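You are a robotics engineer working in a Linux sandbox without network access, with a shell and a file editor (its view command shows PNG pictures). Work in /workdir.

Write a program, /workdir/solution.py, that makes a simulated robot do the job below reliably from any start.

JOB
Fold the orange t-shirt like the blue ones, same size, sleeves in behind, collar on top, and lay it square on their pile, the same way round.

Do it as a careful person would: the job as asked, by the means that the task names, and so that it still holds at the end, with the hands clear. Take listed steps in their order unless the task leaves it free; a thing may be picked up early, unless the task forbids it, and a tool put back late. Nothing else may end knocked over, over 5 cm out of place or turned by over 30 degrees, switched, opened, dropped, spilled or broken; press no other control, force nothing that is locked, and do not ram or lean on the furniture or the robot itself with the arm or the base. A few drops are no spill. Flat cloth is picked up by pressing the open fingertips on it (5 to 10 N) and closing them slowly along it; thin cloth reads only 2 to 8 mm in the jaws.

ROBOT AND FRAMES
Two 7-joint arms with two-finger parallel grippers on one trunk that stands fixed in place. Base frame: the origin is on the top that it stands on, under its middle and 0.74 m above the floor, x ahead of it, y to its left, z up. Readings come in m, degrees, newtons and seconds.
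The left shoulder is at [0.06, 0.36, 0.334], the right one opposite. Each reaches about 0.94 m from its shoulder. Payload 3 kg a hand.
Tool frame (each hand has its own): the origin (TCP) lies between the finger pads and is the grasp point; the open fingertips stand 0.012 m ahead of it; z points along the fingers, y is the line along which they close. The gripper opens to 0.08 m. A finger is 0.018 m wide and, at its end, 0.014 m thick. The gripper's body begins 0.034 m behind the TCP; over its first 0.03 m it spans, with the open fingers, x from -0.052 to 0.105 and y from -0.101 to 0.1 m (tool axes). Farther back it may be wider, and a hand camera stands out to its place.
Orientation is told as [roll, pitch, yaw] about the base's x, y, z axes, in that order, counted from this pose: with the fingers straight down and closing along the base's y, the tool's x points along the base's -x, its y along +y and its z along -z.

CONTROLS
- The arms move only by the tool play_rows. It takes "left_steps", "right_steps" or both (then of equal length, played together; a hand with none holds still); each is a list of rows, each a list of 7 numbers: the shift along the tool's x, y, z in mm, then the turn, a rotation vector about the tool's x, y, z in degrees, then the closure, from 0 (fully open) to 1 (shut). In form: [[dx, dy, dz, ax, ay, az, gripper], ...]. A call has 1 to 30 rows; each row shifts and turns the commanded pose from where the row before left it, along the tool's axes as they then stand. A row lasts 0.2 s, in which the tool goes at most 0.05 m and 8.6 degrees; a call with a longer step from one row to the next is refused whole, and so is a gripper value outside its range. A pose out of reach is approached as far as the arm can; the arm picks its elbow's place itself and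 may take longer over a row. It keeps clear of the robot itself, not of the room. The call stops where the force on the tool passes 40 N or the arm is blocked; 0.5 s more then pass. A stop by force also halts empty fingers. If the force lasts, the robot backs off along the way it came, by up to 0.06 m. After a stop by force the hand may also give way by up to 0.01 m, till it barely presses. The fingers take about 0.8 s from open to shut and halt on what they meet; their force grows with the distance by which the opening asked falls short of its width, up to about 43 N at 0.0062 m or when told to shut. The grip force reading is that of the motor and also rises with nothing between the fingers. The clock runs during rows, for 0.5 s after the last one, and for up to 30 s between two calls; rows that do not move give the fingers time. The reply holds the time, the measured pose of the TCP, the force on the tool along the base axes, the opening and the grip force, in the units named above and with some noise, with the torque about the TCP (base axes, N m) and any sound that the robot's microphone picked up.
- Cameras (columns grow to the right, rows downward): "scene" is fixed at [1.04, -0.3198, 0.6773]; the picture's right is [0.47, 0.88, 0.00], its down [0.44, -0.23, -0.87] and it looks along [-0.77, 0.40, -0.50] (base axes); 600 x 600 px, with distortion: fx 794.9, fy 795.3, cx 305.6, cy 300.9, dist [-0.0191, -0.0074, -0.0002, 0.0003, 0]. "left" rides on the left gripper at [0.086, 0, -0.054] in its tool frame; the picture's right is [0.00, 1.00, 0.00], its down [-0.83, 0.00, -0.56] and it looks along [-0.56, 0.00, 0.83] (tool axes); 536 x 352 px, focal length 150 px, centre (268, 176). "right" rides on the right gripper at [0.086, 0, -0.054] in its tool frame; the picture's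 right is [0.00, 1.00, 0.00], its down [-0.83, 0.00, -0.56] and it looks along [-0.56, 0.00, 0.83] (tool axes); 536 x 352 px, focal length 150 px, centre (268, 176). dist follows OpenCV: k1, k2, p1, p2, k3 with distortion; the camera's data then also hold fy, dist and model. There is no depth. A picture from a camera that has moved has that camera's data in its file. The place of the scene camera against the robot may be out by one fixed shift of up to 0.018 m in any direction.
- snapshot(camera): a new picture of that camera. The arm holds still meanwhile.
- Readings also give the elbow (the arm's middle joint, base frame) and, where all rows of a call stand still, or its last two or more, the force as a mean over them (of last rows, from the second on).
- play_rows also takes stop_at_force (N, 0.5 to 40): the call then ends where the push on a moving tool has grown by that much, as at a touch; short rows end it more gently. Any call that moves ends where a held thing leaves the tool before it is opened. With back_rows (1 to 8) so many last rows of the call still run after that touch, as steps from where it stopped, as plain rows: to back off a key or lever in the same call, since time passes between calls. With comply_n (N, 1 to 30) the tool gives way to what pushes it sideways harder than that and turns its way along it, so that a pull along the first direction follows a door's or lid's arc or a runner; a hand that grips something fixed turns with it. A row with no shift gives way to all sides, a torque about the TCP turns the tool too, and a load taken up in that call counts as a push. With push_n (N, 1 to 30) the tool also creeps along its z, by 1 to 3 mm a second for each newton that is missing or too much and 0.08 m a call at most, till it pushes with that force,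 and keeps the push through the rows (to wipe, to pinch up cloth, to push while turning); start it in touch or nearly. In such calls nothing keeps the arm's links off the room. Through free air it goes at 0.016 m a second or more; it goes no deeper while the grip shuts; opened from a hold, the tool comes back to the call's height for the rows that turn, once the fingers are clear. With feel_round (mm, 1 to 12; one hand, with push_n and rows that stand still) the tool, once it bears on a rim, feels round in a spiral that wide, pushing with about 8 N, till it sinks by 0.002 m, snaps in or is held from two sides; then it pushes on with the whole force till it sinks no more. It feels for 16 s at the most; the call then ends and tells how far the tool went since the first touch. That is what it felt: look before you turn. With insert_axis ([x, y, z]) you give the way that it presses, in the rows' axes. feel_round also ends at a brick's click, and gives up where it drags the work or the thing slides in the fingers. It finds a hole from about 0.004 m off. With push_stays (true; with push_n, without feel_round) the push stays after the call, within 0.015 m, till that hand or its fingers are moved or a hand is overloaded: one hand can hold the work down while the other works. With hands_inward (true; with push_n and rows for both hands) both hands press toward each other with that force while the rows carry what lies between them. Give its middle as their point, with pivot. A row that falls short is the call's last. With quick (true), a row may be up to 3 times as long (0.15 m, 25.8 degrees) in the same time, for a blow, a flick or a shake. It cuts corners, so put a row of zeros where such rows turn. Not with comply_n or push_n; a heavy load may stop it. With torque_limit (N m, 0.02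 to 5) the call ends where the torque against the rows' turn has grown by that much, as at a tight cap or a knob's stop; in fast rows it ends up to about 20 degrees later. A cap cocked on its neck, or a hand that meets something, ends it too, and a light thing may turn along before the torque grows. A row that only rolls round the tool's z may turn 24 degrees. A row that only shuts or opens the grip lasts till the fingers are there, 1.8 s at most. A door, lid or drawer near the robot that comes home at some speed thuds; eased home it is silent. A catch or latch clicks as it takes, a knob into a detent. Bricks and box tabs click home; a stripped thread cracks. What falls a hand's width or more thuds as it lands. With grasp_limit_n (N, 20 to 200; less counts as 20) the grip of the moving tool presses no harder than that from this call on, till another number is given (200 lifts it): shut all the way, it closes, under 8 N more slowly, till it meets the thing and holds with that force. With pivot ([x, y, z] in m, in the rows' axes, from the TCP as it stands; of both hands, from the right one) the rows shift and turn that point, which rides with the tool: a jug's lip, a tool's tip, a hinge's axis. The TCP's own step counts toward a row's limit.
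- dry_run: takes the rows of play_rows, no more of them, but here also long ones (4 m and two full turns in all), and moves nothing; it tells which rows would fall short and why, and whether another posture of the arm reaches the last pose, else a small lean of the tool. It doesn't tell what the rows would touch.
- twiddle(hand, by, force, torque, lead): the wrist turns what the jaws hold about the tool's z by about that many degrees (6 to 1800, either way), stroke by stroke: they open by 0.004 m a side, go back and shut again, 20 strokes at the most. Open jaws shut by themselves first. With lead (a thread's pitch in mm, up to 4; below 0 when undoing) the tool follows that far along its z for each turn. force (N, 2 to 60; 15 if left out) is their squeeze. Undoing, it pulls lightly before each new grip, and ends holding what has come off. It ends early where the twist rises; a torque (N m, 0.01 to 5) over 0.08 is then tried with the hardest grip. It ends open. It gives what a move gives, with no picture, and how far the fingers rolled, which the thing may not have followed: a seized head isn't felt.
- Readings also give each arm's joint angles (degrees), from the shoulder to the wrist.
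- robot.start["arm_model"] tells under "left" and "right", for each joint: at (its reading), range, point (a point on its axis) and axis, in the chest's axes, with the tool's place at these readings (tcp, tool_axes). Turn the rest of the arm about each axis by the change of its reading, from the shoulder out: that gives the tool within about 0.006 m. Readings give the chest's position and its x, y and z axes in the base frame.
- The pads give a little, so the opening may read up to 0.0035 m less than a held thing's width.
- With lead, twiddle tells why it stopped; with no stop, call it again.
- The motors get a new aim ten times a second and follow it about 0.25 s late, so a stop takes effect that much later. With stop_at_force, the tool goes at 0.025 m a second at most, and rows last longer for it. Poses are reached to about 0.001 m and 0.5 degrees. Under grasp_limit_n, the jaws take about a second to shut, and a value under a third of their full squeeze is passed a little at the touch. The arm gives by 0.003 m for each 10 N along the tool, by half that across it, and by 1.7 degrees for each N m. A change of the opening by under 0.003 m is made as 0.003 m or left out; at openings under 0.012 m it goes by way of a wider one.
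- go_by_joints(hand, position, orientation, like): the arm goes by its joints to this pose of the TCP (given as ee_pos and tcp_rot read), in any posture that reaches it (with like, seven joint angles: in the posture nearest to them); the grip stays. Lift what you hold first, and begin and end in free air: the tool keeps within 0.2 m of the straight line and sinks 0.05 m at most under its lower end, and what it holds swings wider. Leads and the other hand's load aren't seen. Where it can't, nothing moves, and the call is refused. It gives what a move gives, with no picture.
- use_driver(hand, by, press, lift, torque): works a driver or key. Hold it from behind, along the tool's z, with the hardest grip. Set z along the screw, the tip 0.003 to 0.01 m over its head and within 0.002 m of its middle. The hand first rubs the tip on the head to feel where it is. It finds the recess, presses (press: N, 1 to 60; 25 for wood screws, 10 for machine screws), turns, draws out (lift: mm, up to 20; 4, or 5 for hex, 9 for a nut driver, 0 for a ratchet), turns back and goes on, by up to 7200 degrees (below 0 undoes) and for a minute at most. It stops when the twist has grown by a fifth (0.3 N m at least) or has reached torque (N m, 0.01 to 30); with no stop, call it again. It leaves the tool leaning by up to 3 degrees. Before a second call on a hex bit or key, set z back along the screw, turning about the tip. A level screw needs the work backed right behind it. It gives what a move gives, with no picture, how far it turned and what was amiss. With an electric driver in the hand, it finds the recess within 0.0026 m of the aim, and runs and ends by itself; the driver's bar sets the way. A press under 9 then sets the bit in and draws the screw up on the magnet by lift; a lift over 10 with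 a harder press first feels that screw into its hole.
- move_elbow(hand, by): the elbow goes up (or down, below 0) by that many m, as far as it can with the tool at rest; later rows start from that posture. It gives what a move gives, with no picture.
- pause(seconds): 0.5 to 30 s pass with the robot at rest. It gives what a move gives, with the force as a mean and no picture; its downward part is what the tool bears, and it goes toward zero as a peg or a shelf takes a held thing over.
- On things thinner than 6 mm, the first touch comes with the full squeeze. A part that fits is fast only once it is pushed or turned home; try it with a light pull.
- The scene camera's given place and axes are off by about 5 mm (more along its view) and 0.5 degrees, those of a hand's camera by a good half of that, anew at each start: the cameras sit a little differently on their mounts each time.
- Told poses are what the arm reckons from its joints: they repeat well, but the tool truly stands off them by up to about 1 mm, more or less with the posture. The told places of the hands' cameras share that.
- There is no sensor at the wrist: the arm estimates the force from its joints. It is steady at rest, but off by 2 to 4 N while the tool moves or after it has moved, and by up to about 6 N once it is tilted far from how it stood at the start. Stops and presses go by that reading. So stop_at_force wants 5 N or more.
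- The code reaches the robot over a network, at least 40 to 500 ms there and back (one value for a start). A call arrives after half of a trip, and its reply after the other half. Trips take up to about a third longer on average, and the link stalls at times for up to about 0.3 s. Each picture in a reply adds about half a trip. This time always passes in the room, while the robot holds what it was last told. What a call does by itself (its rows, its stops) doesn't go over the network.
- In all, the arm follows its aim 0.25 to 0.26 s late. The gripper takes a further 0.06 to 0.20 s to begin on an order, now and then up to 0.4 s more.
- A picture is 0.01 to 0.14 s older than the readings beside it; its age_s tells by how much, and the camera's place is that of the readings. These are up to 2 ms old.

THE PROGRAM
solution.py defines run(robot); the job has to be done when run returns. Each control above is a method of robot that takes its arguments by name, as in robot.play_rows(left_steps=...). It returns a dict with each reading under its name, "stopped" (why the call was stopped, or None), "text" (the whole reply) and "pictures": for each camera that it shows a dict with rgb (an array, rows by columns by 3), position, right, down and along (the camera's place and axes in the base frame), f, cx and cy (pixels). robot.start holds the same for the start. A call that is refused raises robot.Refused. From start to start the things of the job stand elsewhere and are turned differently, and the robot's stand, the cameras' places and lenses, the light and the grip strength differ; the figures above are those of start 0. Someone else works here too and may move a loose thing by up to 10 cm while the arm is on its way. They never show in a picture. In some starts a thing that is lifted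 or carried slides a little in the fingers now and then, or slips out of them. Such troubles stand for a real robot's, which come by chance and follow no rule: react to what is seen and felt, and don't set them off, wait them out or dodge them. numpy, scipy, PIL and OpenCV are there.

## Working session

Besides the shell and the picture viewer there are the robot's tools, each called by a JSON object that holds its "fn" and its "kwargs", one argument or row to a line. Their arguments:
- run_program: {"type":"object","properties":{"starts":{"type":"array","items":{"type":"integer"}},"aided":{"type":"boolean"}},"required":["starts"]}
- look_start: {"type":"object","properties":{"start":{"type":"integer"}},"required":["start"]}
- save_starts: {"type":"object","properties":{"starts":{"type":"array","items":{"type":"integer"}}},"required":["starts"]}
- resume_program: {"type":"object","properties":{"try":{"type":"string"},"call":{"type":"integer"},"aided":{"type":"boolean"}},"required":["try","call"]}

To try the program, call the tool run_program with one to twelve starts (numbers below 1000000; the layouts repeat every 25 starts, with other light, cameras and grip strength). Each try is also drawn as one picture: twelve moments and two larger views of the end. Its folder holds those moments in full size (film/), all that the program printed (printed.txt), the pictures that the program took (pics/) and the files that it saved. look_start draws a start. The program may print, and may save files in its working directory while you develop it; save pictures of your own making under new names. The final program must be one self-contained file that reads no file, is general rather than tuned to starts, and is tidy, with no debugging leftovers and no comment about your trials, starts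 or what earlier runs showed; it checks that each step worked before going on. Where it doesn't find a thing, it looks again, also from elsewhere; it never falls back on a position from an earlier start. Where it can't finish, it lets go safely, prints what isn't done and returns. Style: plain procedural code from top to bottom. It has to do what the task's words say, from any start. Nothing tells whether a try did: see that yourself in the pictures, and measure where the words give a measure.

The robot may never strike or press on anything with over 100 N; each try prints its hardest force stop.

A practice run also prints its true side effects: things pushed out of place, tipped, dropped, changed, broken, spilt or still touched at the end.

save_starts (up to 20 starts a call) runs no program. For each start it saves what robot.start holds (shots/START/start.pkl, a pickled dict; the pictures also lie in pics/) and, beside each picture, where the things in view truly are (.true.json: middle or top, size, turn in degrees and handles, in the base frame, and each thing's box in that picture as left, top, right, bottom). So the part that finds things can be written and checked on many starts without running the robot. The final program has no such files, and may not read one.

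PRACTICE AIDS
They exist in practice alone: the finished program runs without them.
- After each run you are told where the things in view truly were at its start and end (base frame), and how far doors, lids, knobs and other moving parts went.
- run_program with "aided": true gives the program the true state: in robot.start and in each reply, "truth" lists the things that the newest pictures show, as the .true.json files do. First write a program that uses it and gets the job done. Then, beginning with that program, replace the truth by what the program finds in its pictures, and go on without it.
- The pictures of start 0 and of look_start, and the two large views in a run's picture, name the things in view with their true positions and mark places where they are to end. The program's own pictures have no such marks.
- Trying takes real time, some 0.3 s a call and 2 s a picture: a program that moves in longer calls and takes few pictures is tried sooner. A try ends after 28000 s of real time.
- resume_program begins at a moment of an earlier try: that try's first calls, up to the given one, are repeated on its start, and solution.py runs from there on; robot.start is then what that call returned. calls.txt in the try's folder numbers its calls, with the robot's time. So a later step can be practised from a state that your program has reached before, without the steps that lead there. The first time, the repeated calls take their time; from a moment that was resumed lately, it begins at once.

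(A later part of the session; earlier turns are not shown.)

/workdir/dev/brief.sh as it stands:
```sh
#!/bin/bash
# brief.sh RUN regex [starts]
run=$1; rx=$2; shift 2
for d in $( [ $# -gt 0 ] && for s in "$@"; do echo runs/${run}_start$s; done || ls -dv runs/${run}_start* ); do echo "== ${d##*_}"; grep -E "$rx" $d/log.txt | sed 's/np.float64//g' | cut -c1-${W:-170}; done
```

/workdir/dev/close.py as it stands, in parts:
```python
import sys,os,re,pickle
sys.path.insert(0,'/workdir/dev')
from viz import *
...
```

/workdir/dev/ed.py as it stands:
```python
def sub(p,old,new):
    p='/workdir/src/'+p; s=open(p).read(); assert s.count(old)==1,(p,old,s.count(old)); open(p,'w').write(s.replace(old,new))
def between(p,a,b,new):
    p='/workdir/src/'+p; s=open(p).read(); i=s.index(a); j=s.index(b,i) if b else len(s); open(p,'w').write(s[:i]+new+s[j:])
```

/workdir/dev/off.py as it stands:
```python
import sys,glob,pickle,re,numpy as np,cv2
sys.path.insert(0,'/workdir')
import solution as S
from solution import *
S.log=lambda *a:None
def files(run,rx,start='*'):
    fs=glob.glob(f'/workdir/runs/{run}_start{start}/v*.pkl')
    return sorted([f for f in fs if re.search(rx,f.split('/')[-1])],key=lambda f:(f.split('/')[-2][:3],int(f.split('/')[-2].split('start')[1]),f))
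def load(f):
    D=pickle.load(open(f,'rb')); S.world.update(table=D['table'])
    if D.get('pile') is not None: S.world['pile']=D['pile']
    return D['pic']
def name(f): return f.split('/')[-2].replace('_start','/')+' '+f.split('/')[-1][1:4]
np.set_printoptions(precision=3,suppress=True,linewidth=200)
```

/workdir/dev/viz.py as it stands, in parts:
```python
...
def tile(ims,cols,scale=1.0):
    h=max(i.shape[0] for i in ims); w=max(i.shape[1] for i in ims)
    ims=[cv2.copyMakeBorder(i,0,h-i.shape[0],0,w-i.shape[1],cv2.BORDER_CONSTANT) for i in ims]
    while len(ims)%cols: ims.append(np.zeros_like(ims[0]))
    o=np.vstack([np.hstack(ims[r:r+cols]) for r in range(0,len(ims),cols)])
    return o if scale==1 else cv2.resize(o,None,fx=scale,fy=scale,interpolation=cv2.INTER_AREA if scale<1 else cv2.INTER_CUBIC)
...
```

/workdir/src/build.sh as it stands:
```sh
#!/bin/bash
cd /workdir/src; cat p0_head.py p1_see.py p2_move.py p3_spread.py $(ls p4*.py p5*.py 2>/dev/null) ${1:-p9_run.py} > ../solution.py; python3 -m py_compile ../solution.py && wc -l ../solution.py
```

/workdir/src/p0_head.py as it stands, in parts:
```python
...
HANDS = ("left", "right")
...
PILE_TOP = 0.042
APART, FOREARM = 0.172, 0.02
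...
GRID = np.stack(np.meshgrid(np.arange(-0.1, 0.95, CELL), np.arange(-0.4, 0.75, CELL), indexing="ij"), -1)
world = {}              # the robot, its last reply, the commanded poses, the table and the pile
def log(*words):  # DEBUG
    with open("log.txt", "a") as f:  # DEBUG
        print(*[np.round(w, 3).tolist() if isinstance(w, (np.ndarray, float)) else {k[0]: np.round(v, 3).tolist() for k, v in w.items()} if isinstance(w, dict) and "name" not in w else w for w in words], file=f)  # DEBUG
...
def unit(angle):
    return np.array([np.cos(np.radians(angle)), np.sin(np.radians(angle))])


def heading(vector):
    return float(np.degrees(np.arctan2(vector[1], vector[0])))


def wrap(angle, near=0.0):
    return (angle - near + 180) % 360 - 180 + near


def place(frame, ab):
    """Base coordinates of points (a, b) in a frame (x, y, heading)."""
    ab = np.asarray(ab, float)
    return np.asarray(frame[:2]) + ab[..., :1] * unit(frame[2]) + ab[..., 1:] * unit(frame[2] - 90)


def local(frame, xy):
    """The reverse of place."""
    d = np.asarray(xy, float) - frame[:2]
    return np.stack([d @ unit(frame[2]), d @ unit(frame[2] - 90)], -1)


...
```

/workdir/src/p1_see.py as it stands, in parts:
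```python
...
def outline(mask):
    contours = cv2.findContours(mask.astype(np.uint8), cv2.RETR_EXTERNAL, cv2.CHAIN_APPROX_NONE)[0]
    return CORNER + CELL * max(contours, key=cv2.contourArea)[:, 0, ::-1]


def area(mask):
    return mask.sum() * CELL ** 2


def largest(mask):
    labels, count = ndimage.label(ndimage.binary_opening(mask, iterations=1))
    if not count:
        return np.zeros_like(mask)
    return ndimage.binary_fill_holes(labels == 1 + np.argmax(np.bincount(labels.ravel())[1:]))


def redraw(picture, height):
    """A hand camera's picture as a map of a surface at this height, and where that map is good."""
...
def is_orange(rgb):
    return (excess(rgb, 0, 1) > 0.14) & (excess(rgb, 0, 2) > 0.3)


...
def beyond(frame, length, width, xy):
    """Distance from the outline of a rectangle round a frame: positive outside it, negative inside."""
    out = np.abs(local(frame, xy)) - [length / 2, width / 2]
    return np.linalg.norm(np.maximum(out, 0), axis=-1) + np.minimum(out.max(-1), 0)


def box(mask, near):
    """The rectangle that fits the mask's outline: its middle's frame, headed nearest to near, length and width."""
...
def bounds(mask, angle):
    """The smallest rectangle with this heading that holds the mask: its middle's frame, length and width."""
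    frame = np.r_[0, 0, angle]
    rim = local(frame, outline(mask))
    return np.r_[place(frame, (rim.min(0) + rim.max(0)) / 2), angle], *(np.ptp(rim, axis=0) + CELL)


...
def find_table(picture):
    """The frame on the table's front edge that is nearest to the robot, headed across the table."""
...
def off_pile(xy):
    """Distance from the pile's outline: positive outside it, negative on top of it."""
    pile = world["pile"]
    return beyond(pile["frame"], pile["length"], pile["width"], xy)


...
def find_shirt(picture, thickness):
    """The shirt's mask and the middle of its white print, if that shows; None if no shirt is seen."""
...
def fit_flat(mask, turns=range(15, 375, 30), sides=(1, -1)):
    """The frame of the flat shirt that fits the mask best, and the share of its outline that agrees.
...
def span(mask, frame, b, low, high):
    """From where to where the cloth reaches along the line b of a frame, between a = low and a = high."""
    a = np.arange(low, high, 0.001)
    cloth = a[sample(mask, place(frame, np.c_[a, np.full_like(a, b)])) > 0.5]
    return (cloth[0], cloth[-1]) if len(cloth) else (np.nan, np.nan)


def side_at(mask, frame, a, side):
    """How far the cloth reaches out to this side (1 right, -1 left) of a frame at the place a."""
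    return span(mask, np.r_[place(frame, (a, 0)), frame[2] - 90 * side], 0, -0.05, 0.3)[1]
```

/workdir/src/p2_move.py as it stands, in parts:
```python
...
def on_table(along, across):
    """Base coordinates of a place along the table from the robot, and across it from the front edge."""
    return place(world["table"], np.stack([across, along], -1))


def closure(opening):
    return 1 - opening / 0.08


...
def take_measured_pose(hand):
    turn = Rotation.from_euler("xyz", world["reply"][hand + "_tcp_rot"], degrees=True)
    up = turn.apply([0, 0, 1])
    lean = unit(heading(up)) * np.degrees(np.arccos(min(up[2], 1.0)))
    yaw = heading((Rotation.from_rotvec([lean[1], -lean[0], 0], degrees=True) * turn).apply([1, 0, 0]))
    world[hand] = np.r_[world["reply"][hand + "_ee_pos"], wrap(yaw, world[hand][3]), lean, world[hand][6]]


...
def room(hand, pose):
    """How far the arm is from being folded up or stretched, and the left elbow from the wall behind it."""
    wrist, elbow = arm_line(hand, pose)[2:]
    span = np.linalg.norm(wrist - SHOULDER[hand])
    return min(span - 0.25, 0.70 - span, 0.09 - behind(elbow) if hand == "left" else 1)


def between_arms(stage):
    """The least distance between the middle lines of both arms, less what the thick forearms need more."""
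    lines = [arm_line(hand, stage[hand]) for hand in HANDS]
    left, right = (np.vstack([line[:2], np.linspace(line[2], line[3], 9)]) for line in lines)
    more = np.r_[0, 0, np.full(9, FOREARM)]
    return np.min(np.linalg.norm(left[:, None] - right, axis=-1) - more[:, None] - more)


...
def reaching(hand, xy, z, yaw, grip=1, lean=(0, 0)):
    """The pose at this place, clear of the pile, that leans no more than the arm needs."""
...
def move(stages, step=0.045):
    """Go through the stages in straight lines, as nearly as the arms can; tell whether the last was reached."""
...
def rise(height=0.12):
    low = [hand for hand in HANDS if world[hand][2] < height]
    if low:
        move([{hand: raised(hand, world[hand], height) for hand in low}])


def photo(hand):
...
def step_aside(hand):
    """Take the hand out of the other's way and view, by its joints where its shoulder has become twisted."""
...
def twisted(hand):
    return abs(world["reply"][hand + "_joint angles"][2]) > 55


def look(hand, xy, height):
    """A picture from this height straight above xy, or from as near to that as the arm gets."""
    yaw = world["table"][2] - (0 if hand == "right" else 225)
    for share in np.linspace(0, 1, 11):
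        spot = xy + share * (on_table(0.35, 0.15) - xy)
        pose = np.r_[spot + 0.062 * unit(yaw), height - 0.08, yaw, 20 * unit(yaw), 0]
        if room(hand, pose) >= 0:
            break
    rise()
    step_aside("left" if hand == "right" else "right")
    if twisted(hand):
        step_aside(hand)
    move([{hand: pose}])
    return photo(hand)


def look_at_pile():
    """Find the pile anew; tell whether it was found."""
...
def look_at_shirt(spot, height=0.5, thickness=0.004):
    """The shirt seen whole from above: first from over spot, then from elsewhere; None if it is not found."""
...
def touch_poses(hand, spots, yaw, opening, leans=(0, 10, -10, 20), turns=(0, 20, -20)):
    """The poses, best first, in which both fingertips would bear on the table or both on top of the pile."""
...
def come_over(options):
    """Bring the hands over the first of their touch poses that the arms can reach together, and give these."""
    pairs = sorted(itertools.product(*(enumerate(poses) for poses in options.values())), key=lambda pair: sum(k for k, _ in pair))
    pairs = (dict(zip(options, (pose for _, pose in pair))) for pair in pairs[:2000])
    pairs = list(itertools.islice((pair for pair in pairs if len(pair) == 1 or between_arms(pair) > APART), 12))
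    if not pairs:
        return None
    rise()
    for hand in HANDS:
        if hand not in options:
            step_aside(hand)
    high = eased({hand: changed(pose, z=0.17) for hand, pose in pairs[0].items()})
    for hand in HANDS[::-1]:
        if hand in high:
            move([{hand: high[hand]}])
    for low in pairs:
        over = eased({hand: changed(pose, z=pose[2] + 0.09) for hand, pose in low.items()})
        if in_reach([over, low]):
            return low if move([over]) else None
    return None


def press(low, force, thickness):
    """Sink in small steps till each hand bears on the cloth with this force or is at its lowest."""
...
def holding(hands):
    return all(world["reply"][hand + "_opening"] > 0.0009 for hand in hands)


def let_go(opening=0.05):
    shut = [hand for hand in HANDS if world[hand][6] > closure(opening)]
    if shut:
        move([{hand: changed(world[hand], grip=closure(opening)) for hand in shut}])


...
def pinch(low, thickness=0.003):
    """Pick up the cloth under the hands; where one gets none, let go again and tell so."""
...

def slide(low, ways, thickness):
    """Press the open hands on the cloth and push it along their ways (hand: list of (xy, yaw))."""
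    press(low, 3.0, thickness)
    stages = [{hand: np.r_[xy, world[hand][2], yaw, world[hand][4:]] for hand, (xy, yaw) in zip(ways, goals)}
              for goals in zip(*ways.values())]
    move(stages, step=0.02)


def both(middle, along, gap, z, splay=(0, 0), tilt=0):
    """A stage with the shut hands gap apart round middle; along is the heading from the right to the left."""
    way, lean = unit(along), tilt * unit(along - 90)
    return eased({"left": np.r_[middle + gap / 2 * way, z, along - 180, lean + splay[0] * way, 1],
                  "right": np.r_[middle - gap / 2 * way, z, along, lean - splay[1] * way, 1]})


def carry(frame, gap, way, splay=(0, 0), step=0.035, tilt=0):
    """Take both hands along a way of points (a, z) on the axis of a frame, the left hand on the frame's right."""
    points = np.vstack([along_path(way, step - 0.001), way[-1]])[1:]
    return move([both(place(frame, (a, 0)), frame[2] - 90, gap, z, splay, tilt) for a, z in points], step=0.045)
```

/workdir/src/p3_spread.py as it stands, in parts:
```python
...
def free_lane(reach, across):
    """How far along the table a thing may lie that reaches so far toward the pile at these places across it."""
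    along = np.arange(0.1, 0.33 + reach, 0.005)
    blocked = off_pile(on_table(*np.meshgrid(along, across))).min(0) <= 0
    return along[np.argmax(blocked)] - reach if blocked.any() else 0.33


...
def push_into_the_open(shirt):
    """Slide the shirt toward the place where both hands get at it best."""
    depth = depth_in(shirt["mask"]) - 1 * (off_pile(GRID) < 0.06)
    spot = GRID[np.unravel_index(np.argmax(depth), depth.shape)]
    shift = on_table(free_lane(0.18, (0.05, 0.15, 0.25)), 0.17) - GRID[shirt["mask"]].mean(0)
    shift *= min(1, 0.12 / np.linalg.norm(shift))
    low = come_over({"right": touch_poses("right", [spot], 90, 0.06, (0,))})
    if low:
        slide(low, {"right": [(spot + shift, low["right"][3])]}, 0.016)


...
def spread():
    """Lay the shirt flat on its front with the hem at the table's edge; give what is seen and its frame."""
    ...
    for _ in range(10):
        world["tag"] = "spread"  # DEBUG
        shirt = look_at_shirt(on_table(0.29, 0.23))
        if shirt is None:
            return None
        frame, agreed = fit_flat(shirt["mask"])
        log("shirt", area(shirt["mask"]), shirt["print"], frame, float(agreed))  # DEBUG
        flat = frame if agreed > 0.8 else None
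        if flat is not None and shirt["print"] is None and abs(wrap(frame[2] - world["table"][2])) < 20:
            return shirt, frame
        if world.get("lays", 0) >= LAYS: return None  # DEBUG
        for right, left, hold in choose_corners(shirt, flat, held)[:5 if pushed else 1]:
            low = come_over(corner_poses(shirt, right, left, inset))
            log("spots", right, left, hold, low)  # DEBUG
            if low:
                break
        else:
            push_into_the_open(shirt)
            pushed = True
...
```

View /workdir/my/a.png

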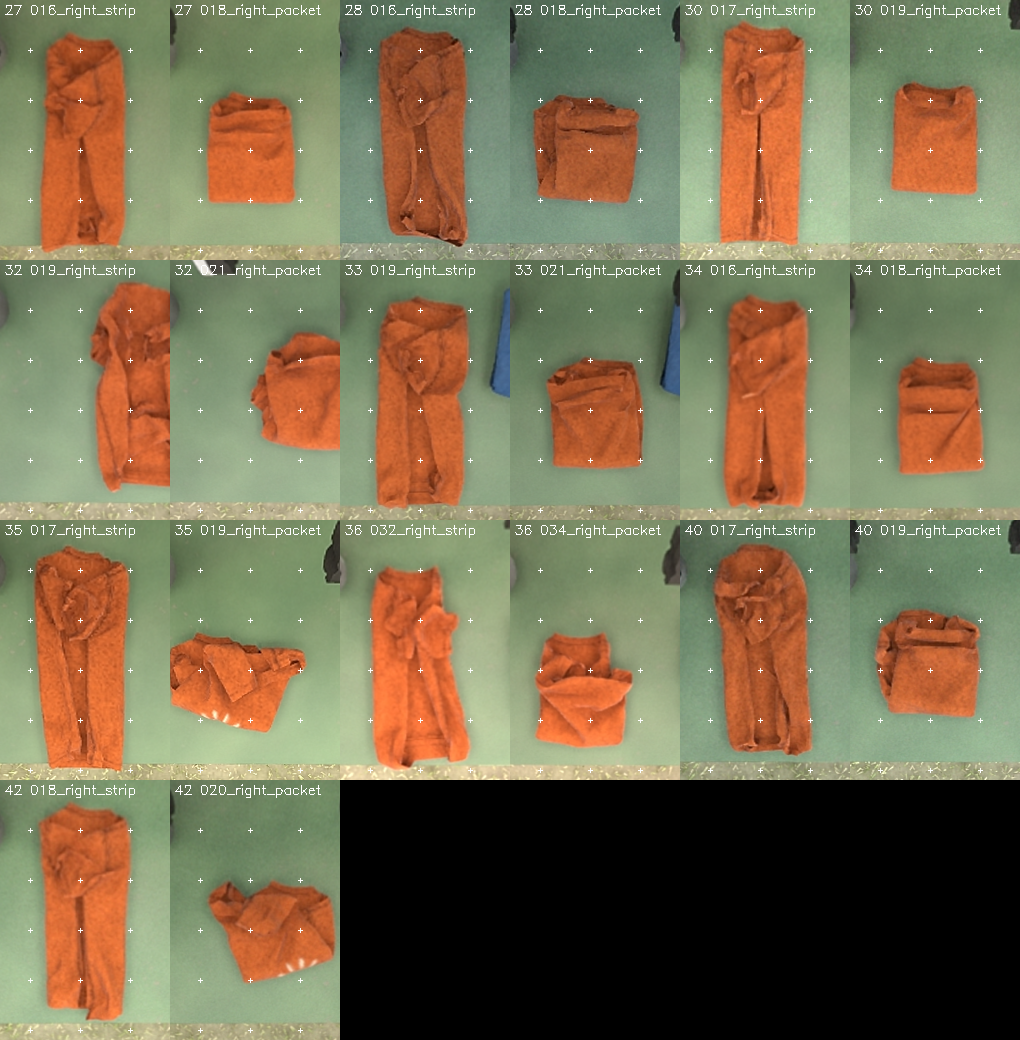

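```bash
cd /workdir; cp -r src my/src_before_044; cat > src/p4_fold.py <<'E'
# ---------------------------------------------------------------- folding

def drag(frame, spot, goal, thickness):
    """Press the right hand on the place spot of a frame and slide the cloth till that frame lies at goal."""
    turn = 1.1 * (goal[2] - frame[2])
    yaw = wrap(2 * (frame[2] + 90), 2 * 110 - turn) / 2 if abs(turn) < 90 else 120 - turn / 2
    start, end = place(frame, spot), place(goal, spot)
    low = come_over({"right": touch_poses("right", [start], yaw, 0.08, (0,))})
    if low:
        yaw = low["right"][3]
        slide(low["right"], [(end, yaw + np.clip(turn, -15, 15)), (end, yaw + turn)], thickness)
    return bool(low)


def sleeve_spots(mask, frame, side):
    """Places to pinch the end of a sleeve, best first."""
    rim = local(frame, outline(mask))
    tip, spots = np.max(side * rim[rim[:, 0] > 0.18, 1]), []
    for inset, share in sorted(itertools.product((0.02, 0.035, 0.05, 0.065), (0.5, 0.25, 0.8)), key=lambda p: p[0] + abs(p[1] - 0.5) / 9):
        b = side * (tip - inset)
        spots.append((np.interp(share, (0, 1), span(mask, frame, b, 0.23, 0.42)), b))
    log("sleeve", side, float(tip), np.array(spots[0]))  # DEBUG
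    return [place(frame, spot) for spot in spots if np.isfinite(spot).all()]


def hem_spots(mask, frame, side):
    """Places to pinch a corner of the hem, best first."""
    spots = []
    for inset in (0.013, 0.023, 0.033):
        b = side * (side_at(mask, frame, 0.035, side) - inset)
        spots.append((span(mask, frame, b - side * 0.015, -0.04, 0.1)[0] + 0.025, b))
    return [place(frame, spot) for spot in spots if np.isfinite(spot).all()]


def fold_beside(hand, frame, side):
    """How far from the shirt's middle this hand sees the fold of what it holds."""
    rgb, seen = redraw(photo(hand), 0.012)
    ab = local(frame, GRID[ndimage.binary_opening(is_orange(rgb) & seen, iterations=2)])
    beside = np.abs(ab[:, 0] - local(frame, world[hand][:2])[0]) < 0.03
    return np.max(side * ab[beside, 1], initial=0)


def turn_over(spots, frame, side, line):
    """Pinch at the spots (hand: places) and turn that cloth onto the back, till its fold lies at b = side * line."""
    yaws = {"left": frame[2] - 180, "right": frame[2]}
    low = come_over({hand: touch_poses(hand, spots[hand], yaws[hand], 0.04, turns=(0, 20, -20, -45, -70, -90)) for hand in spots})
    log("side", side, line, low)  # DEBUG
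    if low is None or not pinch(low):
        return False
    inward = -side * unit(frame[2] - 90)
    radius = {hand: max(0.02, side * local(frame, pose[:2])[1] - line - SIDE_SHORT) for hand, pose in low.items()}
    move([{hand: reaching(hand, pose[:2] + radius[hand] * (1 - np.cos(np.pi * share)) * inward,
                          pose[2] + share * (0.045 - pose[2]) + 0.7 * radius[hand] * np.sin(np.pi * share),
                          pose[3] + share * (yaws[hand] - pose[3]))
           for hand, pose in low.items()} for share in np.linspace(0.1, 1, 10)])
    for hand in low:
        for _ in range(3):
            world["tag"] = "raw_fold"  # DEBUG
            more = min(2 * (fold_beside(hand, frame, side) - line), 0.06 + side * local(frame, world[hand][:2])[1])
            log("more", hand, float(more), local(frame, world[hand][:2]))  # DEBUG
            if more < 0.008:
                break
            move([{hand: reaching(hand, world[hand][:2] + more * inward, 0.045, yaws[hand])}], step=0.02)
    move([{hand: reaching(hand, world[hand][:2], 0.024, yaws[hand]) for hand in low}])
    held = holding(low)
    let_go(0.04)
    return held


def fold_near_side(shirt):
    """Fold the side toward the robot's middle with both hands, then draw the shirt in so that its far side lies open."""
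    mask, frame, line = shirt["mask"], shirt["frame"], world["pile"]["width"] / 2 - LINE_IN
    if not turn_over({"left": sleeve_spots(mask, frame, -1), "right": hem_spots(mask, frame, -1)}, frame, -1, line):
        return None
    world["tag"] = "first"  # DEBUG
    look_at_shirt(place(frame, (0.21, 0)), 0.45)  # DEBUG
    lane = np.clip(free_lane(0.25, np.arange(0.02, 0.4, 0.04)), 0.15, 0.19)
    goal = np.r_[on_table(lane, 0.025), world["table"][2]]
    for _ in range(3):
        drag(frame, (0.24, -0.045), goal, 0.005)
        world["tag"] = "near"  # DEBUG
        shirt = look_at_shirt(place(goal, (0.21, 0)), 0.45)
        if shirt is None:
            return None
        frame, agreed = fit_flat(shirt["mask"], [goal[2]], (1,))
        edge = np.array([side_at(shirt["mask"], frame, a, -1) for a in (0.04, 0.12, 0.2, 0.28, 0.36)])
        off = local(goal, place(frame, [(0, 0), (0.33, 0)])) - [(0, 0), (0.33, 0)]
        log("near edge", edge, frame, float(agreed), "lane", float(lane), "off", off)  # DEBUG
        if np.abs(off[:, 0]).max() < 0.02 and np.abs(off[:, 1]).max() < 0.03:
            break
    return dict(shirt, frame=frame) if agreed > 0.75 and np.all(np.abs(edge - line) < 0.025) else None


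def fold_far_side(shirt):
    """Fold the other side with the right hand: first the hem's corner, then the sleeve."""
    frame, line = shirt["frame"], world["pile"]["width"] / 2 - LINE_IN
    for spots in (hem_spots, sleeve_spots):
        if not turn_over({"right": spots(shirt["mask"], frame, 1)}, frame, 1, line):
            return None
        world["tag"] = "strip" if spots is sleeve_spots else "corner"  # DEBUG
        shirt = look_at_shirt(place(frame, (0.21, 0)), 0.45, 0.008)
        if shirt is None:
            return None
    log("edges", np.array([[side_at(shirt["mask"], frame, a, s) for a in (0.04, 0.12, 0.2, 0.28, 0.36)] for s in (-1, 1)]))  # DEBUG
    return squared(shirt, frame[2], 0.41, 0.05)


def squared(shirt, toward, length, leeway):
    """The shirt with the frame of its middle, if it is a rectangle of the pile's width and this length; else None."""
    frame, long, wide = box(shirt["mask"], toward)
    out = beyond(frame, long, wide, outline(shirt["mask"]))
    log("box", frame, long, wide, "out", out.max(), "in", out.min(), np.array(bounds(shirt["mask"], frame[2])[1:]))  # DEBUG
    if abs(long - length) > leeway or abs(wide - world["pile"]["width"]) > 0.035 or out.max() > 0.03:
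        return None
    world["collar"] = frame[2]
    return dict(shirt, frame=frame)


def end_poses(shirt, inset, opening):
    """Touch poses for both hands, level with each other, on the corners at the end away from the collar."""
    mask, frame = shirt["mask"], shirt["frame"]
    end = np.nanmax([span(mask, frame, b, -0.26, 0)[0] for b in (-0.055, 0, 0.055)])
    sides = np.array([side * side_at(mask, frame, end + 0.03, side) for side in (1, -1)])
    spots = np.c_[[end + inset] * 2, sides.mean() + np.array([1, -1]) * max(0.067, np.ptp(sides) / 2 - 0.022)]
    spots[:, 0] += max(0, 0.01 - local(world["table"], place(frame, spots))[:, 0].min())
    yaw = wrap(2 * (frame[2] - 90), 90) / 2
    spots = sorted(place(frame, spots), key=lambda spot: -spot @ unit(yaw))
    return {hand: touch_poses(hand, [spot], yaw - 180 * (hand == "left"), opening, (-6, -3, -9, 0, -12, 6), (0,))
            for hand, spot in zip(HANDS, spots)}


def grasp_frame():
    """The frame between the hands, with the left one on its right, their distance and their outward leans."""
    line = (world["left"] - world["right"])[:2]
    splay = world["left"][4:6] @ unit(heading(line)), -world["right"][4:6] @ unit(heading(line))
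    return np.r_[(world["left"] + world["right"])[:2] / 2, heading(line) + 90], np.linalg.norm(line), splay


def fold_in_half(strip):
    """Lift the hem, look where that has drawn the shoulders, and lay it just short of them."""
    low = come_over(end_poses(strip, 0.003, 0.05))
    log("half", low)  # DEBUG
    if low is None or not pinch(low, 0.005):
        return None
    hem, gap, splay = grasp_frame()
    length = bounds(strip["mask"], hem[2])[1]
    carry(hem, gap, [(0, 0.02), (-0.01, 0.1), (-0.02, 0.2)], splay)
    world["tag"] = "raw_up"  # DEBUG
    rgb, seen = redraw(photo("left"), 0.008)
    cloth = largest(is_orange(rgb) & seen & (np.abs(local(hem, GRID)[..., 1]) < 0.17))
    ab = local(hem, GRID[cloth])
    top = np.max(ab[:, 0], initial=0)
    if not holding(HANDS) or top < 0.2:
        carry(hem, gap, [(-0.02, 0.2), (0.05, 0.06)], splay)
        return None
    hem[:2] = place(hem, (0, ab[np.abs(ab[:, 0] - top + 0.07) < 0.03, 1].mean()))
    end = top - max(0.04, 2 * world["pile"]["length"] - length + HALF_SHORT)
    log("top", top, end, length, ab[np.abs(ab[:, 0] - top + 0.07) < 0.03, 1].mean())  # DEBUG
    carry(hem, gap, [(-0.02, 0.2), (end - 0.19, 0.185), (end - 0.09, 0.125), (end - 0.025, 0.065), (end, 0.035)], splay, 0.03)
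    let_go(0.04)
    world["tag"] = "packet"  # DEBUG
    packet = look_at_shirt(place(hem, (top - 0.11, 0)), 0.38, 0.015)
    return packet and squared(packet, hem[2], world["pile"]["length"] - 0.012, 0.03)


def turn_round(packet):
    """Turn the packet on the table till its folded end lies away from the front edge."""
    lanes = np.arange(0.23, 0.155, -0.005)
    lane = next((lane for lane in lanes if off_pile(on_table(lane, 0.15)) > 0.165), lanes[-1])
    goal = np.r_[on_table(lane, 0.15), world["table"][2] - 175]
    for _ in range(3):
        if not drag(packet["frame"], (0, 0), goal, 0.016):
            return None
        world["collar"] = goal[2]
        world["tag"] = "turned"  # DEBUG
        packet = look_at_shirt(goal[:2], 0.38, 0.015)
        packet = packet and squared(packet, goal[2], world["pile"]["length"] - 0.012, 0.03)
        if packet is None or abs(packet["frame"][2] - goal[2]) < 25:
            return packet
    return None


def lay_on_pile(packet):
    """Lift the packet by its folded end and trail it over the pile from the collar end, so that it turns face up."""
    if not look_at_pile():
        return None
    low = come_over(end_poses(packet, 0.007, 0.06))
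    log("stack", low)  # DEBUG
    if low is None or not pinch(low, 0.009):
        return None
    fold, gap, splay = grasp_frame()
    gap += 0.004
    carry(fold, gap, [(0, 0.02), (0, 0.08), (-0.04, 0.17), (-0.06, 0.28)], splay, 0.045)
    pile = world["pile"]["frame"].copy()
    pile[2] = world["collar"] = wrap(pile[2], world["table"][2])
    start, goal = np.r_[grasp_frame()[0], 0], np.r_[place(pile, (-0.04, 0)), pile[2], TILT]
    way = np.array([(-0.04, 0.275), (0.125, 0.255), (0.13, 0.225), (0.095, 0.18), (-0.045, 0.055), (-0.082, 0.03)]) + [0, PILE_TOP]
    if move([both(frame[:2], frame[2] - 90, gap, 0.32, splay, frame[3]) for frame in np.linspace(start, goal, 9)]):
        carry(pile, gap, way, splay, tilt=TILT)
    let_go(0.04)
    return packet if lies_neatly() else None


def lies_neatly():
    """Whether the shirt lies square on the pile, print up and in the middle."""
    pile = world["pile"]
    world["tag"] = "end"  # DEBUG
    shirt = find_shirt(look("left", pile["frame"][:2], 0.4), 0.012)
    if shirt is None or shirt["print"] is None:
        return False
    rim = local(pile["frame"], outline(shirt["mask"]))
    proud = np.r_[rim.max(0), -rim.min(0)] - np.tile([pile["length"], pile["width"]], 2) / 2
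    frame, length, width = box(shirt["mask"], pile["frame"][2])
    log("END proud", proud, "box", local(pile["frame"], frame[:2]), frame[2] - pile["frame"][2], length, width, "out", beyond(frame, length, width, outline(shirt["mask"])).max(), "print", local(frame, shirt["print"]))  # DEBUG
    return True


def shake_out():
    """Lift the shirt by its collar end, so that its folds fall open, and put it down on the table."""
    world["tag"] = "shake"  # DEBUG
    shirt = look_at_shirt(on_table(0.29, 0.23), thickness=0.01)
    if shirt is None:
        return
    frame = bounds(shirt["mask"], world["collar"])[0]
    neck = span(shirt["mask"], frame, 0, 0, 0.3)[1]
    spots = [place(frame, (neck - inset, 0)) for inset in (0.01, 0.02, 0.035, 0.05, 0.08)]
    for hand, yaw in (("right", 110), ("left", -70)):
        low = come_over({hand: touch_poses(hand, spots, wrap(2 * frame[2], 2 * yaw) / 2, 0.04)})
        if low and pinch(low, 0.008):
            lane = free_lane(0.15, (0.1, 0.2, 0.3))
            way = [(low[hand][:2], 0.3), (on_table(0.3, 0.2), 0.55)]
            way += [(on_table(lane, across), z) for across, z in ((0.3, 0.47), (0.27, 0.4), (0.14, 0.27), (0.05, 0.18), (0.07, 0.07))]
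            move([{hand: reaching(hand, xy, z, low[hand][3])} for xy, z in way])
            let_go()
            return


def begin(robot):
    """Take stock of the hands, the table and the pile; tell whether both of these were found."""
    world.clear()
    world.update(robot=robot, reply=robot.start, table=np.array([0.0, 0.0, 135.0]))
    if "left_ee_pos" not in robot.start: world["reply"] = robot.pause(seconds=0.5)  # DEBUG
    for hand, yaw in zip(HANDS, (-90, 90)):
        world[hand] = np.r_[0, 0, 0, yaw, 0, 0, max(0, closure(world["reply"][hand + "_opening"]))]
        take_measured_pose(hand)
    world["table"] = np.r_[0.388 * unit(-45), 135]
    table = find_table(look("right", on_table(0.29, 0.23), 0.5))
    log("table", table)
    world["table"] = table
    return look_at_pile()


E
cat > src/p9_run.py <<'E'
LAYS = 9
TILT = 30
SIDE_SHORT = 0.016
LINE_IN = 0.004
HALF_SHORT = 0.025
ATTEMPTS = 1
def run(robot):
    begin(robot)
    for attempt in range(ATTEMPTS):
        if attempt:
            shake_out()
        shirt = spread()
        for step in (fold_near_side, fold_far_side, fold_in_half, turn_round, lay_on_pile):
            if shirt is None:
                break
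            log("STEP", step.__name__, world["reply"]["clock"])
            shirt = step(shirt)
        let_go()
        log("RESULT", shirt is not None, world["reply"]["clock"])
        if shirt is not None:
            break
    rise()
E
cat > /tmp/e.py <<'E'
import sys; sys.path.insert(0,'/workdir/dev')
from ed import *
between('p2_move.py','def slide(low, ways, thickness):','def both(','''def slide(pose, way, thickness):
    """Press the open right hand on the cloth in this pose and push it along a way of (xy, yaw)."""
    press({"right": pose}, 3.0, thickness)
    move([{"right": np.r_[xy, world["right"][2], yaw, world["right"][4:]]} for xy, yaw in way], step=0.02)


''')
sub('p3_spread.py','slide(low, {"right": [(spot + shift, low["right"][3])]}, 0.016)','slide(low["right"], [(spot + shift, low["right"][3])], 0.016)')
sub('p3_spread.py','''        if flat is not None and shirt["print"] is None and abs(wrap(frame[2] - world["table"][2])) < 20:
            return shirt, frame
''','''        face_down = shirt["print"] is None and abs(wrap(frame[2] - world["table"][2])) < 20
        if face_down and agreed > 0.86 and area(shirt["mask"]) > 0.11:
            world["collar"] = frame[2]
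            return dict(shirt, frame=frame)
''')
sub('p2_move.py','''    for hand in HANDS:
        if hand not in options:
            step_aside(hand)
''','''    for hand in HANDS:
        if hand not in options or twisted(hand):
            step_aside(hand)
''')
sub('p2_move.py','''    yaw = world["table"][2] - (0 if hand == "right" else 225)
    for share in np.linspace(0, 1, 11):
        spot = xy + share * (on_table(0.35, 0.15) - xy)
        pose = np.r_[spot + 0.062 * unit(yaw), height - 0.08, yaw, 20 * unit(yaw), 0]
        if room(hand, pose) >= 0:
            break
    rise()
    step_aside("left" if hand == "right" else "right")
    if twisted(hand):
        step_aside(hand)
''','''    other = "left" if hand == "right" else "right"
    rise()
    step_aside(other)
    if twisted(hand):
        step_aside(hand)
    yaw = world["table"][2] - (0 if hand == "right" else 225)
    for share in np.linspace(0, 1, 11):
        spot = xy + share * (on_table(0.3, 0.15) - xy)
        pose = np.r_[spot + 0.062 * unit(yaw), height - 0.08, yaw, 20 * unit(yaw), 0]
        if room(hand, pose) >= 0 and between_arms({hand: pose, other: world[other]}) > APART:
            break
''')
E
python3 /tmp/e.py; src/build.sh; cat > /tmp/t.py <<'E'
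import sys; sys.path.insert(0,'/workdir/dev')
from off import *
S.world['table']=np.r_[0.388*unit(-45),135]
left=np.r_[on_table(0.84,0.22),0.33,-90,0,0,0]
for h in (0.38,0.45,0.5,0.53):
  for ac in (0.15,0.23,0.3):
    print(h,ac,[round(float(between_arms({'left':left,'right':np.r_[on_table(u,ac)+0.062*unit(135),h-0.08,135,20*unit(135),0]})),2) for u in (0.2,0.25,0.29,0.33,0.37,0.42)])
E
python3 /tmp/t.py
```

```text
1088 ../solution.py
0.38 0.15 [0.32, 0.29, 0.27, 0.24, 0.22, 0.19]
0.38 0.23 [0.28, 0.24, 0.21, 0.19, 0.17, 0.14]
0.38 0.3 [0.26, 0.22, 0.18, 0.15, 0.13, 0.11]
0.45 0.15 [0.31, 0.27, 0.25, 0.22, 0.2, 0.17]
0.45 0.23 [0.26, 0.22, 0.19, 0.16, 0.14, 0.11]
0.45 0.3 [0.24, 0.19, 0.16, 0.12, 0.09, 0.06]
0.5 0.15 [0.31, 0.27, 0.24, 0.22, 0.2, 0.17]
0.5 0.23 [0.26, 0.22, 0.19, 0.16, 0.13, 0.11]
0.5 0.3 [0.24, 0.19, 0.15, 0.12, 0.08, 0.05]
0.53 0.15 [0.31, 0.27, 0.25, 0.23, 0.2, 0.18]
0.53 0.23 [0.27, 0.22, 0.19, 0.16, 0.14, 0.11]
0.53 0.3 [0.24, 0.19, 0.16, 0.12, 0.09, 0.06]
```

{"fn": "run_program", "kwargs": {
  "starts": [33,46,35]
}}

```text
start 33: the program ran to its end; ended at 269 s after 159 calls; force stops 0; side effects: none; picture: runs/044_start33/film.png
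truly, at the start (base frame, m): orange t-shirt middle [0.27, -0.017, 0.026], its own corners (two of the hem, then the upper outer ends) [[0.262, 0.0, 0.001], [0.247, -0.066, 0.001], [0.239, -0.107, 0.005], [0.272, 0.082, 0.001]], the middle of its top edge [0.192, -0.102, 0.001], 24% lying open; folded blue t-shirt middle [0.356, 0.254, 0.031], turned 35.0 degrees; folded blue t-shirt middle [0.36, 0.27, 0.01], turned 32.0 degrees
truly, at the end (base frame, m): orange t-shirt middle [0.25, 0.031, 0.011], its own corners (two of the hem, then the upper outer ends) [[0.425, 0.039, 0.018], [0.342, -0.088, 0.015], [0.121, 0.037, 0.016], [0.33, 0.22, 0.054]], the middle of its top edge [0.11, 0.145, 0.002], 61% lying open; folded blue t-shirt middle [0.356, 0.254, 0.031], turned 35.0 degrees

start 46: the program ran to its end; ended at 244 s after 161 calls; force stops 0; side effects: none; picture: runs/044_start46/film.png
truly, at the start (base frame, m): orange t-shirt middle [0.247, 0.047, 0.026], its own corners (two of the hem, then the upper outer ends) [[0.233, 0.059, 0.001], [0.244, -0.007, 0.001], [0.252, -0.048, 0.005], [0.211, 0.139, 0.001]], the middle of its top edge [0.207, -0.061, 0.001], 24% lying open; folded blue t-shirt middle [0.45, 0.21, 0.031], turned 61.0 degrees; folded blue t-shirt middle [0.44, 0.218, 0.01], turned 59.0 degrees
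truly, at the end (base frame, m): orange t-shirt middle [0.242, 0.012, 0.009], its own corners (two of the hem, then the upper outer ends) [[0.43, 0.028, 0.024], [0.334, -0.146, 0.044], [0.164, 0.014, 0.022], [0.304, 0.201, 0.012]], the middle of its top edge [0.106, 0.128, 0.002], 57% lying open

start 35: the program ran to its end; ended at 281 s after 186 calls; force stops 0; side effects: none; picture: runs/044_start35/film.png
truly, at the start (base frame, m): orange t-shirt middle [0.379, 0.113, 0.026], its own corners (two of the hem, then the upper outer ends) [[0.368, 0.128, 0.001], [0.366, 0.061, 0.001], [0.365, 0.019, 0.005], [0.362, 0.21, 0.001]], the middle of its top edge [0.319, 0.015, 0.001], 24% lying open; folded blue t-shirt middle [0.531, 0.388, 0.031], turned 56.0 degrees; folded blue t-shirt middle [0.521, 0.397, 0.01], turned 53.0 degrees
truly, at the end (base frame, m): orange t-shirt middle [0.538, 0.387, 0.059], its own corners (two of the hem, then the upper outer ends) [[0.412, 0.382, 0.053], [0.541, 0.481, 0.047], [0.519, 0.386, 0.065], [0.565, 0.429, 0.065]], the middle of its top edge [0.432, 0.461, 0.039], 27% lying open; folded blue t-shirt middle [0.531, 0.388, 0.031], turned 56.0 degrees; folded blue t-shirt middle [0.521, 0.397, 0.01], turned 53.0 degrees
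```

```bash
cd /workdir; W=200 dev/brief.sh 044 '^(STEP|RESULT|more|sleeve|near edge|edges|box|top|END|ABORT|side|shirt)'; FLOW=1 WIN=0.0,0.58,-0.43,0.13 python3 dev/sheet.py 044 'first|near|corner|strip|packet|turned' 0.0028 6
```

```text
== start33
shirt 0.035 None [0.369, 0.118, 234.692] 0.0
shirt 0.065 None [0.169, -0.201, 35.326] 0.228
shirt 0.106 None [0.47, -0.048, 136.859] 0.891
shirt 0.117 None [0.462, -0.056, 133.754] 0.941
STEP fold_near_side 158.0
sleeve -1 0.181 [0.288, -0.161]
side -1 0.088 {'l': [0.147, 0.041, 0.014, -46.246, 0.0, -0.0, 0.5], 'r': [0.339, -0.138, 0.014, 133.754, -0.0, 0.0, 0.5]}
more left -0.004 [0.288, -0.047]
more right 0.018 [0.026, -0.062]
more right -0.005 [0.026, -0.044]
near edge [0.07, 0.081, 0.083, 0.077, 0.061] [0.403, -0.094, 151.621] 0.841 lane 0.15 off [[0.015, 0.069], [0.001, -0.026]]
near edge [0.075, 0.085, 0.084, 0.071, 0.047] [0.394, -0.095, 149.877] 0.881 lane 0.15 off [[0.02, 0.061], [0.009, -0.024]]
near edge [0.09, 0.1, 0.096, 0.071, 0.039] [0.394, -0.092, 148.723] 0.881 lane 0.15 off [[0.022, 0.063], [0.013, -0.015]]
RESULT False 269.1
== start35
shirt 0.035 None [0.38, -0.062, 87.734] 0.0
shirt 0.064 None [0.276, -0.081, 34.457] 0.193
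shirt 0.134 None [0.461, -0.055, 132.772] 0.995
STEP fold_near_side 101.9
sleeve -1 0.221 [0.289, -0.201]
side -1 0.089 {'l': [0.117, 0.021, 0.014, -47.228, 0.0, -0.0, 0.5], 'r': [0.336, -0.135, 0.014, 132.772, -0.0, 0.0, 0.5]}
more left 0.014 [0.288, -0.008]
more left 0.003 [0.288, 0.006]
more right 0.007 [0.025, -0.063]
near edge [0.078, 0.083, 0.085, 0.081, 0.076] [0.393, -0.114, 137.785] 0.96 lane 0.19 off [[0.005, 0.007], [0.004, -0.009]]
STEP fold_far_side 147.6
side 1 0.089 {'r': [0.469, 0.013, 0.014, 137.785, -0.0, 0.0, 0.5]}
more right 0.015 [0.029, 0.064]
more right -0.01 [0.029, 0.049]
sleeve 1 0.246 [0.258, 0.226]
side 1 0.089 {'r': [0.353, 0.227, 0.014, 137.785, -0.0, 0.0, 0.5]}
more right 0.014 [0.258, -0.017]
more right 0.001 [0.258, -0.031]
edges [[0.067, 0.072, 0.074, 0.075, 0.071], [0.103, 0.097, 0.094, 0.091, 0.082]]
box [0.256, 0.025, 139.998] 0.399 0.168 out 0.014 in -0.016 [0.426, 0.177]
STEP fold_in_half 184.2
top 0.285 0.235 0.426 0.002
box [0.276, 0.016, 146.223] 0.204 0.167 out 0.013 in -0.017 [0.223, 0.175]
STEP turn_round 213.9
box [0.333, -0.005, -50.212] 0.206 0.168 out 0.011 in -0.014 [0.223, 0.176]
STEP lay_on_pile 235.4
END proud [0.03, 0.006, -0.002, 0.011] box [0.013, 0.001] 0.73 0.236 0.184 out 0.013 print [-0.033, 0.007]
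RESULT True 280.6
== start46
shirt 0.035 None [0.313, 0.199, 249.498] 0.0
shirt 0.058 None [0.174, -0.185, 33.007] 0.01
shirt 0.108 None [0.458, -0.05, 137.483] 0.946
shirt 0.114 None [0.463, -0.046, 136.433] 1.0
STEP fold_near_side 143.4
sleeve -1 0.185 [0.276, -0.165]
side -1 0.088 {'l': [0.149, 0.025, 0.014, -43.567, 0.0, -0.0, 0.5], 'r': [0.354, -0.123, 0.014, 136.433, -0.0, 0.0, 0.5]}
more left 0.014 [0.276, -0.043]
more left -0.003 [0.276, -0.029]
more right 0.002 [0.025, -0.077]
near edge [0.08, 0.086, 0.087, 0.071, 0.045] [0.404, -0.087, 153.229] 0.865 lane 0.15 off [[0.015, 0.074], [-0.001, -0.029]]
near edge [0.095, 0.098, 0.095, 0.069, 0.029] [0.387, -0.094, 149.284] 0.849 lane 0.15 off [[0.023, 0.058], [0.013, -0.024]]
near edge [0.087, 0.094, 0.093, 0.054, 0.008] [0.382, -0.104, 149.145] 0.754 lane 0.15 off [[0.019, 0.047], [0.009, -0.033]]
RESULT False 243.8
```

View /workdir/my/a.png

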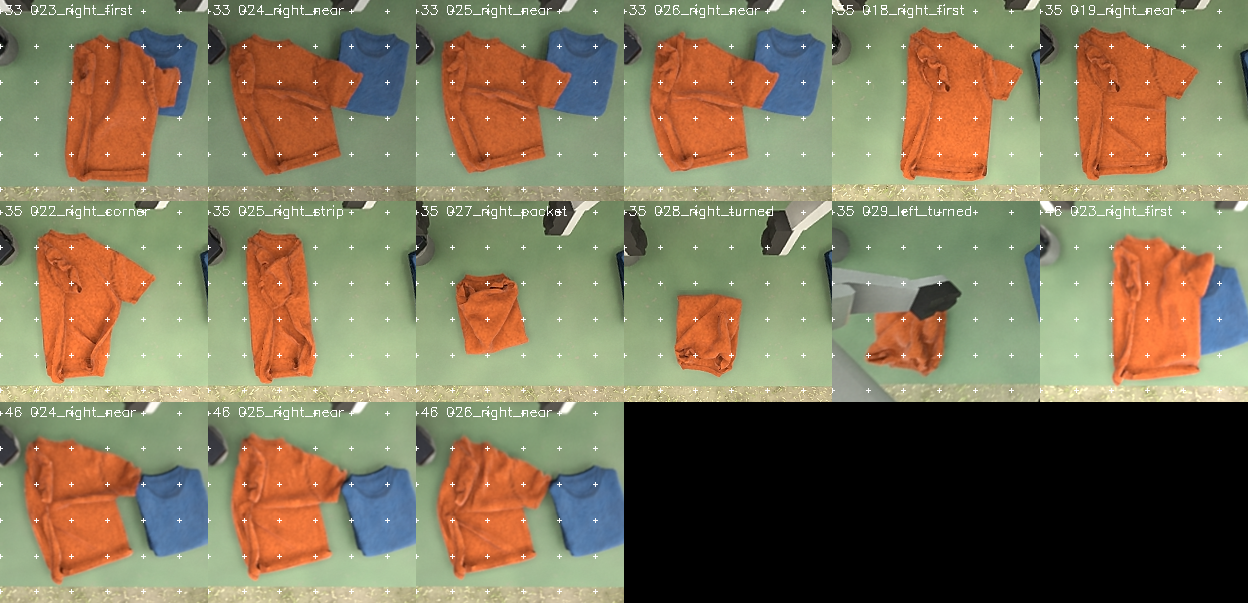

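```bash
cd /workdir; cat dev/close.py | head -40; grep -h "^END\|^packet" runs/040_start{27,30,34}/log.txt | cut -c1-200; FLOW=1 python3 dev/close.py 044 'strip|packet|right_turned|end' 330 4 35
```

```text
import sys,os,re,pickle
sys.path.insert(0,'/workdir/dev')
from viz import *
# close.py run tagregex size cols [starts] : close-ups centred on the orange (maps) or crops (scene)
run,rx,size,mc=sys.argv[1],sys.argv[2],int(sys.argv[3]),int(sys.argv[4])
dirs=[f'/workdir/runs/{run}_start{s}' for s in sys.argv[5:]] or sorted(glob.glob(f'/workdir/runs/{run}_start*'),key=lambda d:int(d.split('start')[-1]))
H=float(os.environ.get('H',0.17)); ims=[]
for d in dirs:
    fs=[f for f in sorted(glob.glob(d+'/v*.pkl')) if re.search(rx,os.path.basename(f))]
    if os.environ.get('SEL'): fs=eval('fs[%s]'%os.environ['SEL'])
    row=[]
    for f in fs:
        D=pickle.load(open(f,'rb')); p=D['pic']
        if 'scene' in f or 'raw' in f:
            c=[int(x) for x in os.environ.get('CROP','0,600,0,600').split(',')]
            im=p['rgb'][...,::-1]
            if 'scene' in f: im=im[c[2]:c[3],c[0]:c[1]]
            im=cv2.resize(im,(size,int(size*im.shape[0]/im.shape[1])),interpolation=cv2.INTER_AREA)
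        else:
            end='end' in f; z=0.055 if end else 0.01
            if end: O,T=D['pile']['frame'][:2],D['pile']['frame'][2]
            else:
                T=135; big=frame(p,np.array([0.35,0.05]),T,-0.35,0.35,0.35,0.005,z,0).astype(float)
                m=(big[...,2]>1.35*big[...,1])&(big[...,2]>1.9*big[...,0]); r,c=np.nonzero(m)
                O=np.array([0.35,0.05])+(0.35-(r.min()+r.max())/2*0.005)*unit(135)+((c.min()+c.max())/2*0.005-0.35)*unit(45)
            res=2*H/size; im=np.ascontiguousarray(frame(p,O,T,-H,H,H,res,z,0))
            if end:
                w,l=0.189/2/res,0.229/2/res; cv2.rectangle(im,(int(size/2-w),int(size/2-l)),(int(size/2+w),int(size/2+l)),(255,255,255),1)
        im=np.ascontiguousarray(im); cv2.putText(im,d.split('_')[-1][5:]+' '+os.path.basename(f)[1:-4],(4,14),0,0.45,(255,255,255),1); row.append(im)
    if not os.environ.get('FLOW') and row:
        while len(row)%mc: row.append(np.zeros_like(row[0]))
    ims+=row
cv2.imwrite('/workdir/my/a.png',tile(ims,mc))
packet [0.28, 0.004, 135.0] (np.float64(0.21696043395996095), np.float64(0.17170562744140624)) goal [0.319, 0.035, 35.0] -100.0
packet [0.319, 0.042, 40.732] (np.float64(0.21602755737304688), np.float64(0.17144549560546876)) goal [0.319, 0.035, 35.0] -5.732
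END [0.003, 0.005] 4.203 0.235 0.189
packet [0.273, 0.025, 132.563] (np.float64(0.21388011169433593), np.float64(0.1682152557373047)) goal [0.315, 0.039, 35.0] -97.563
packet [0.311, 0.036, 39.699] (np.float64(0.2160120849609375), np.float64(0.16769895935058593)) goal [0.315, 0.039, 35.0] -4.699
END [0.018, 0.009] 1.21 0.248 0.191
packet [0.301, 0.005, 138.652] (np.float64(0.22733416748046875), np.float64(0.16529519653320313)) goal [0.323, 0.03, 35.0] -103.652
packet [0.334, 0.034, 45.0] (np.float64(0.228274169921875), np.float64(0.16463455200195312)) goal [0.323, 0.03, 35.0] -10.0
END [0.012, -0.001] 10.305 0.251 0.181
```

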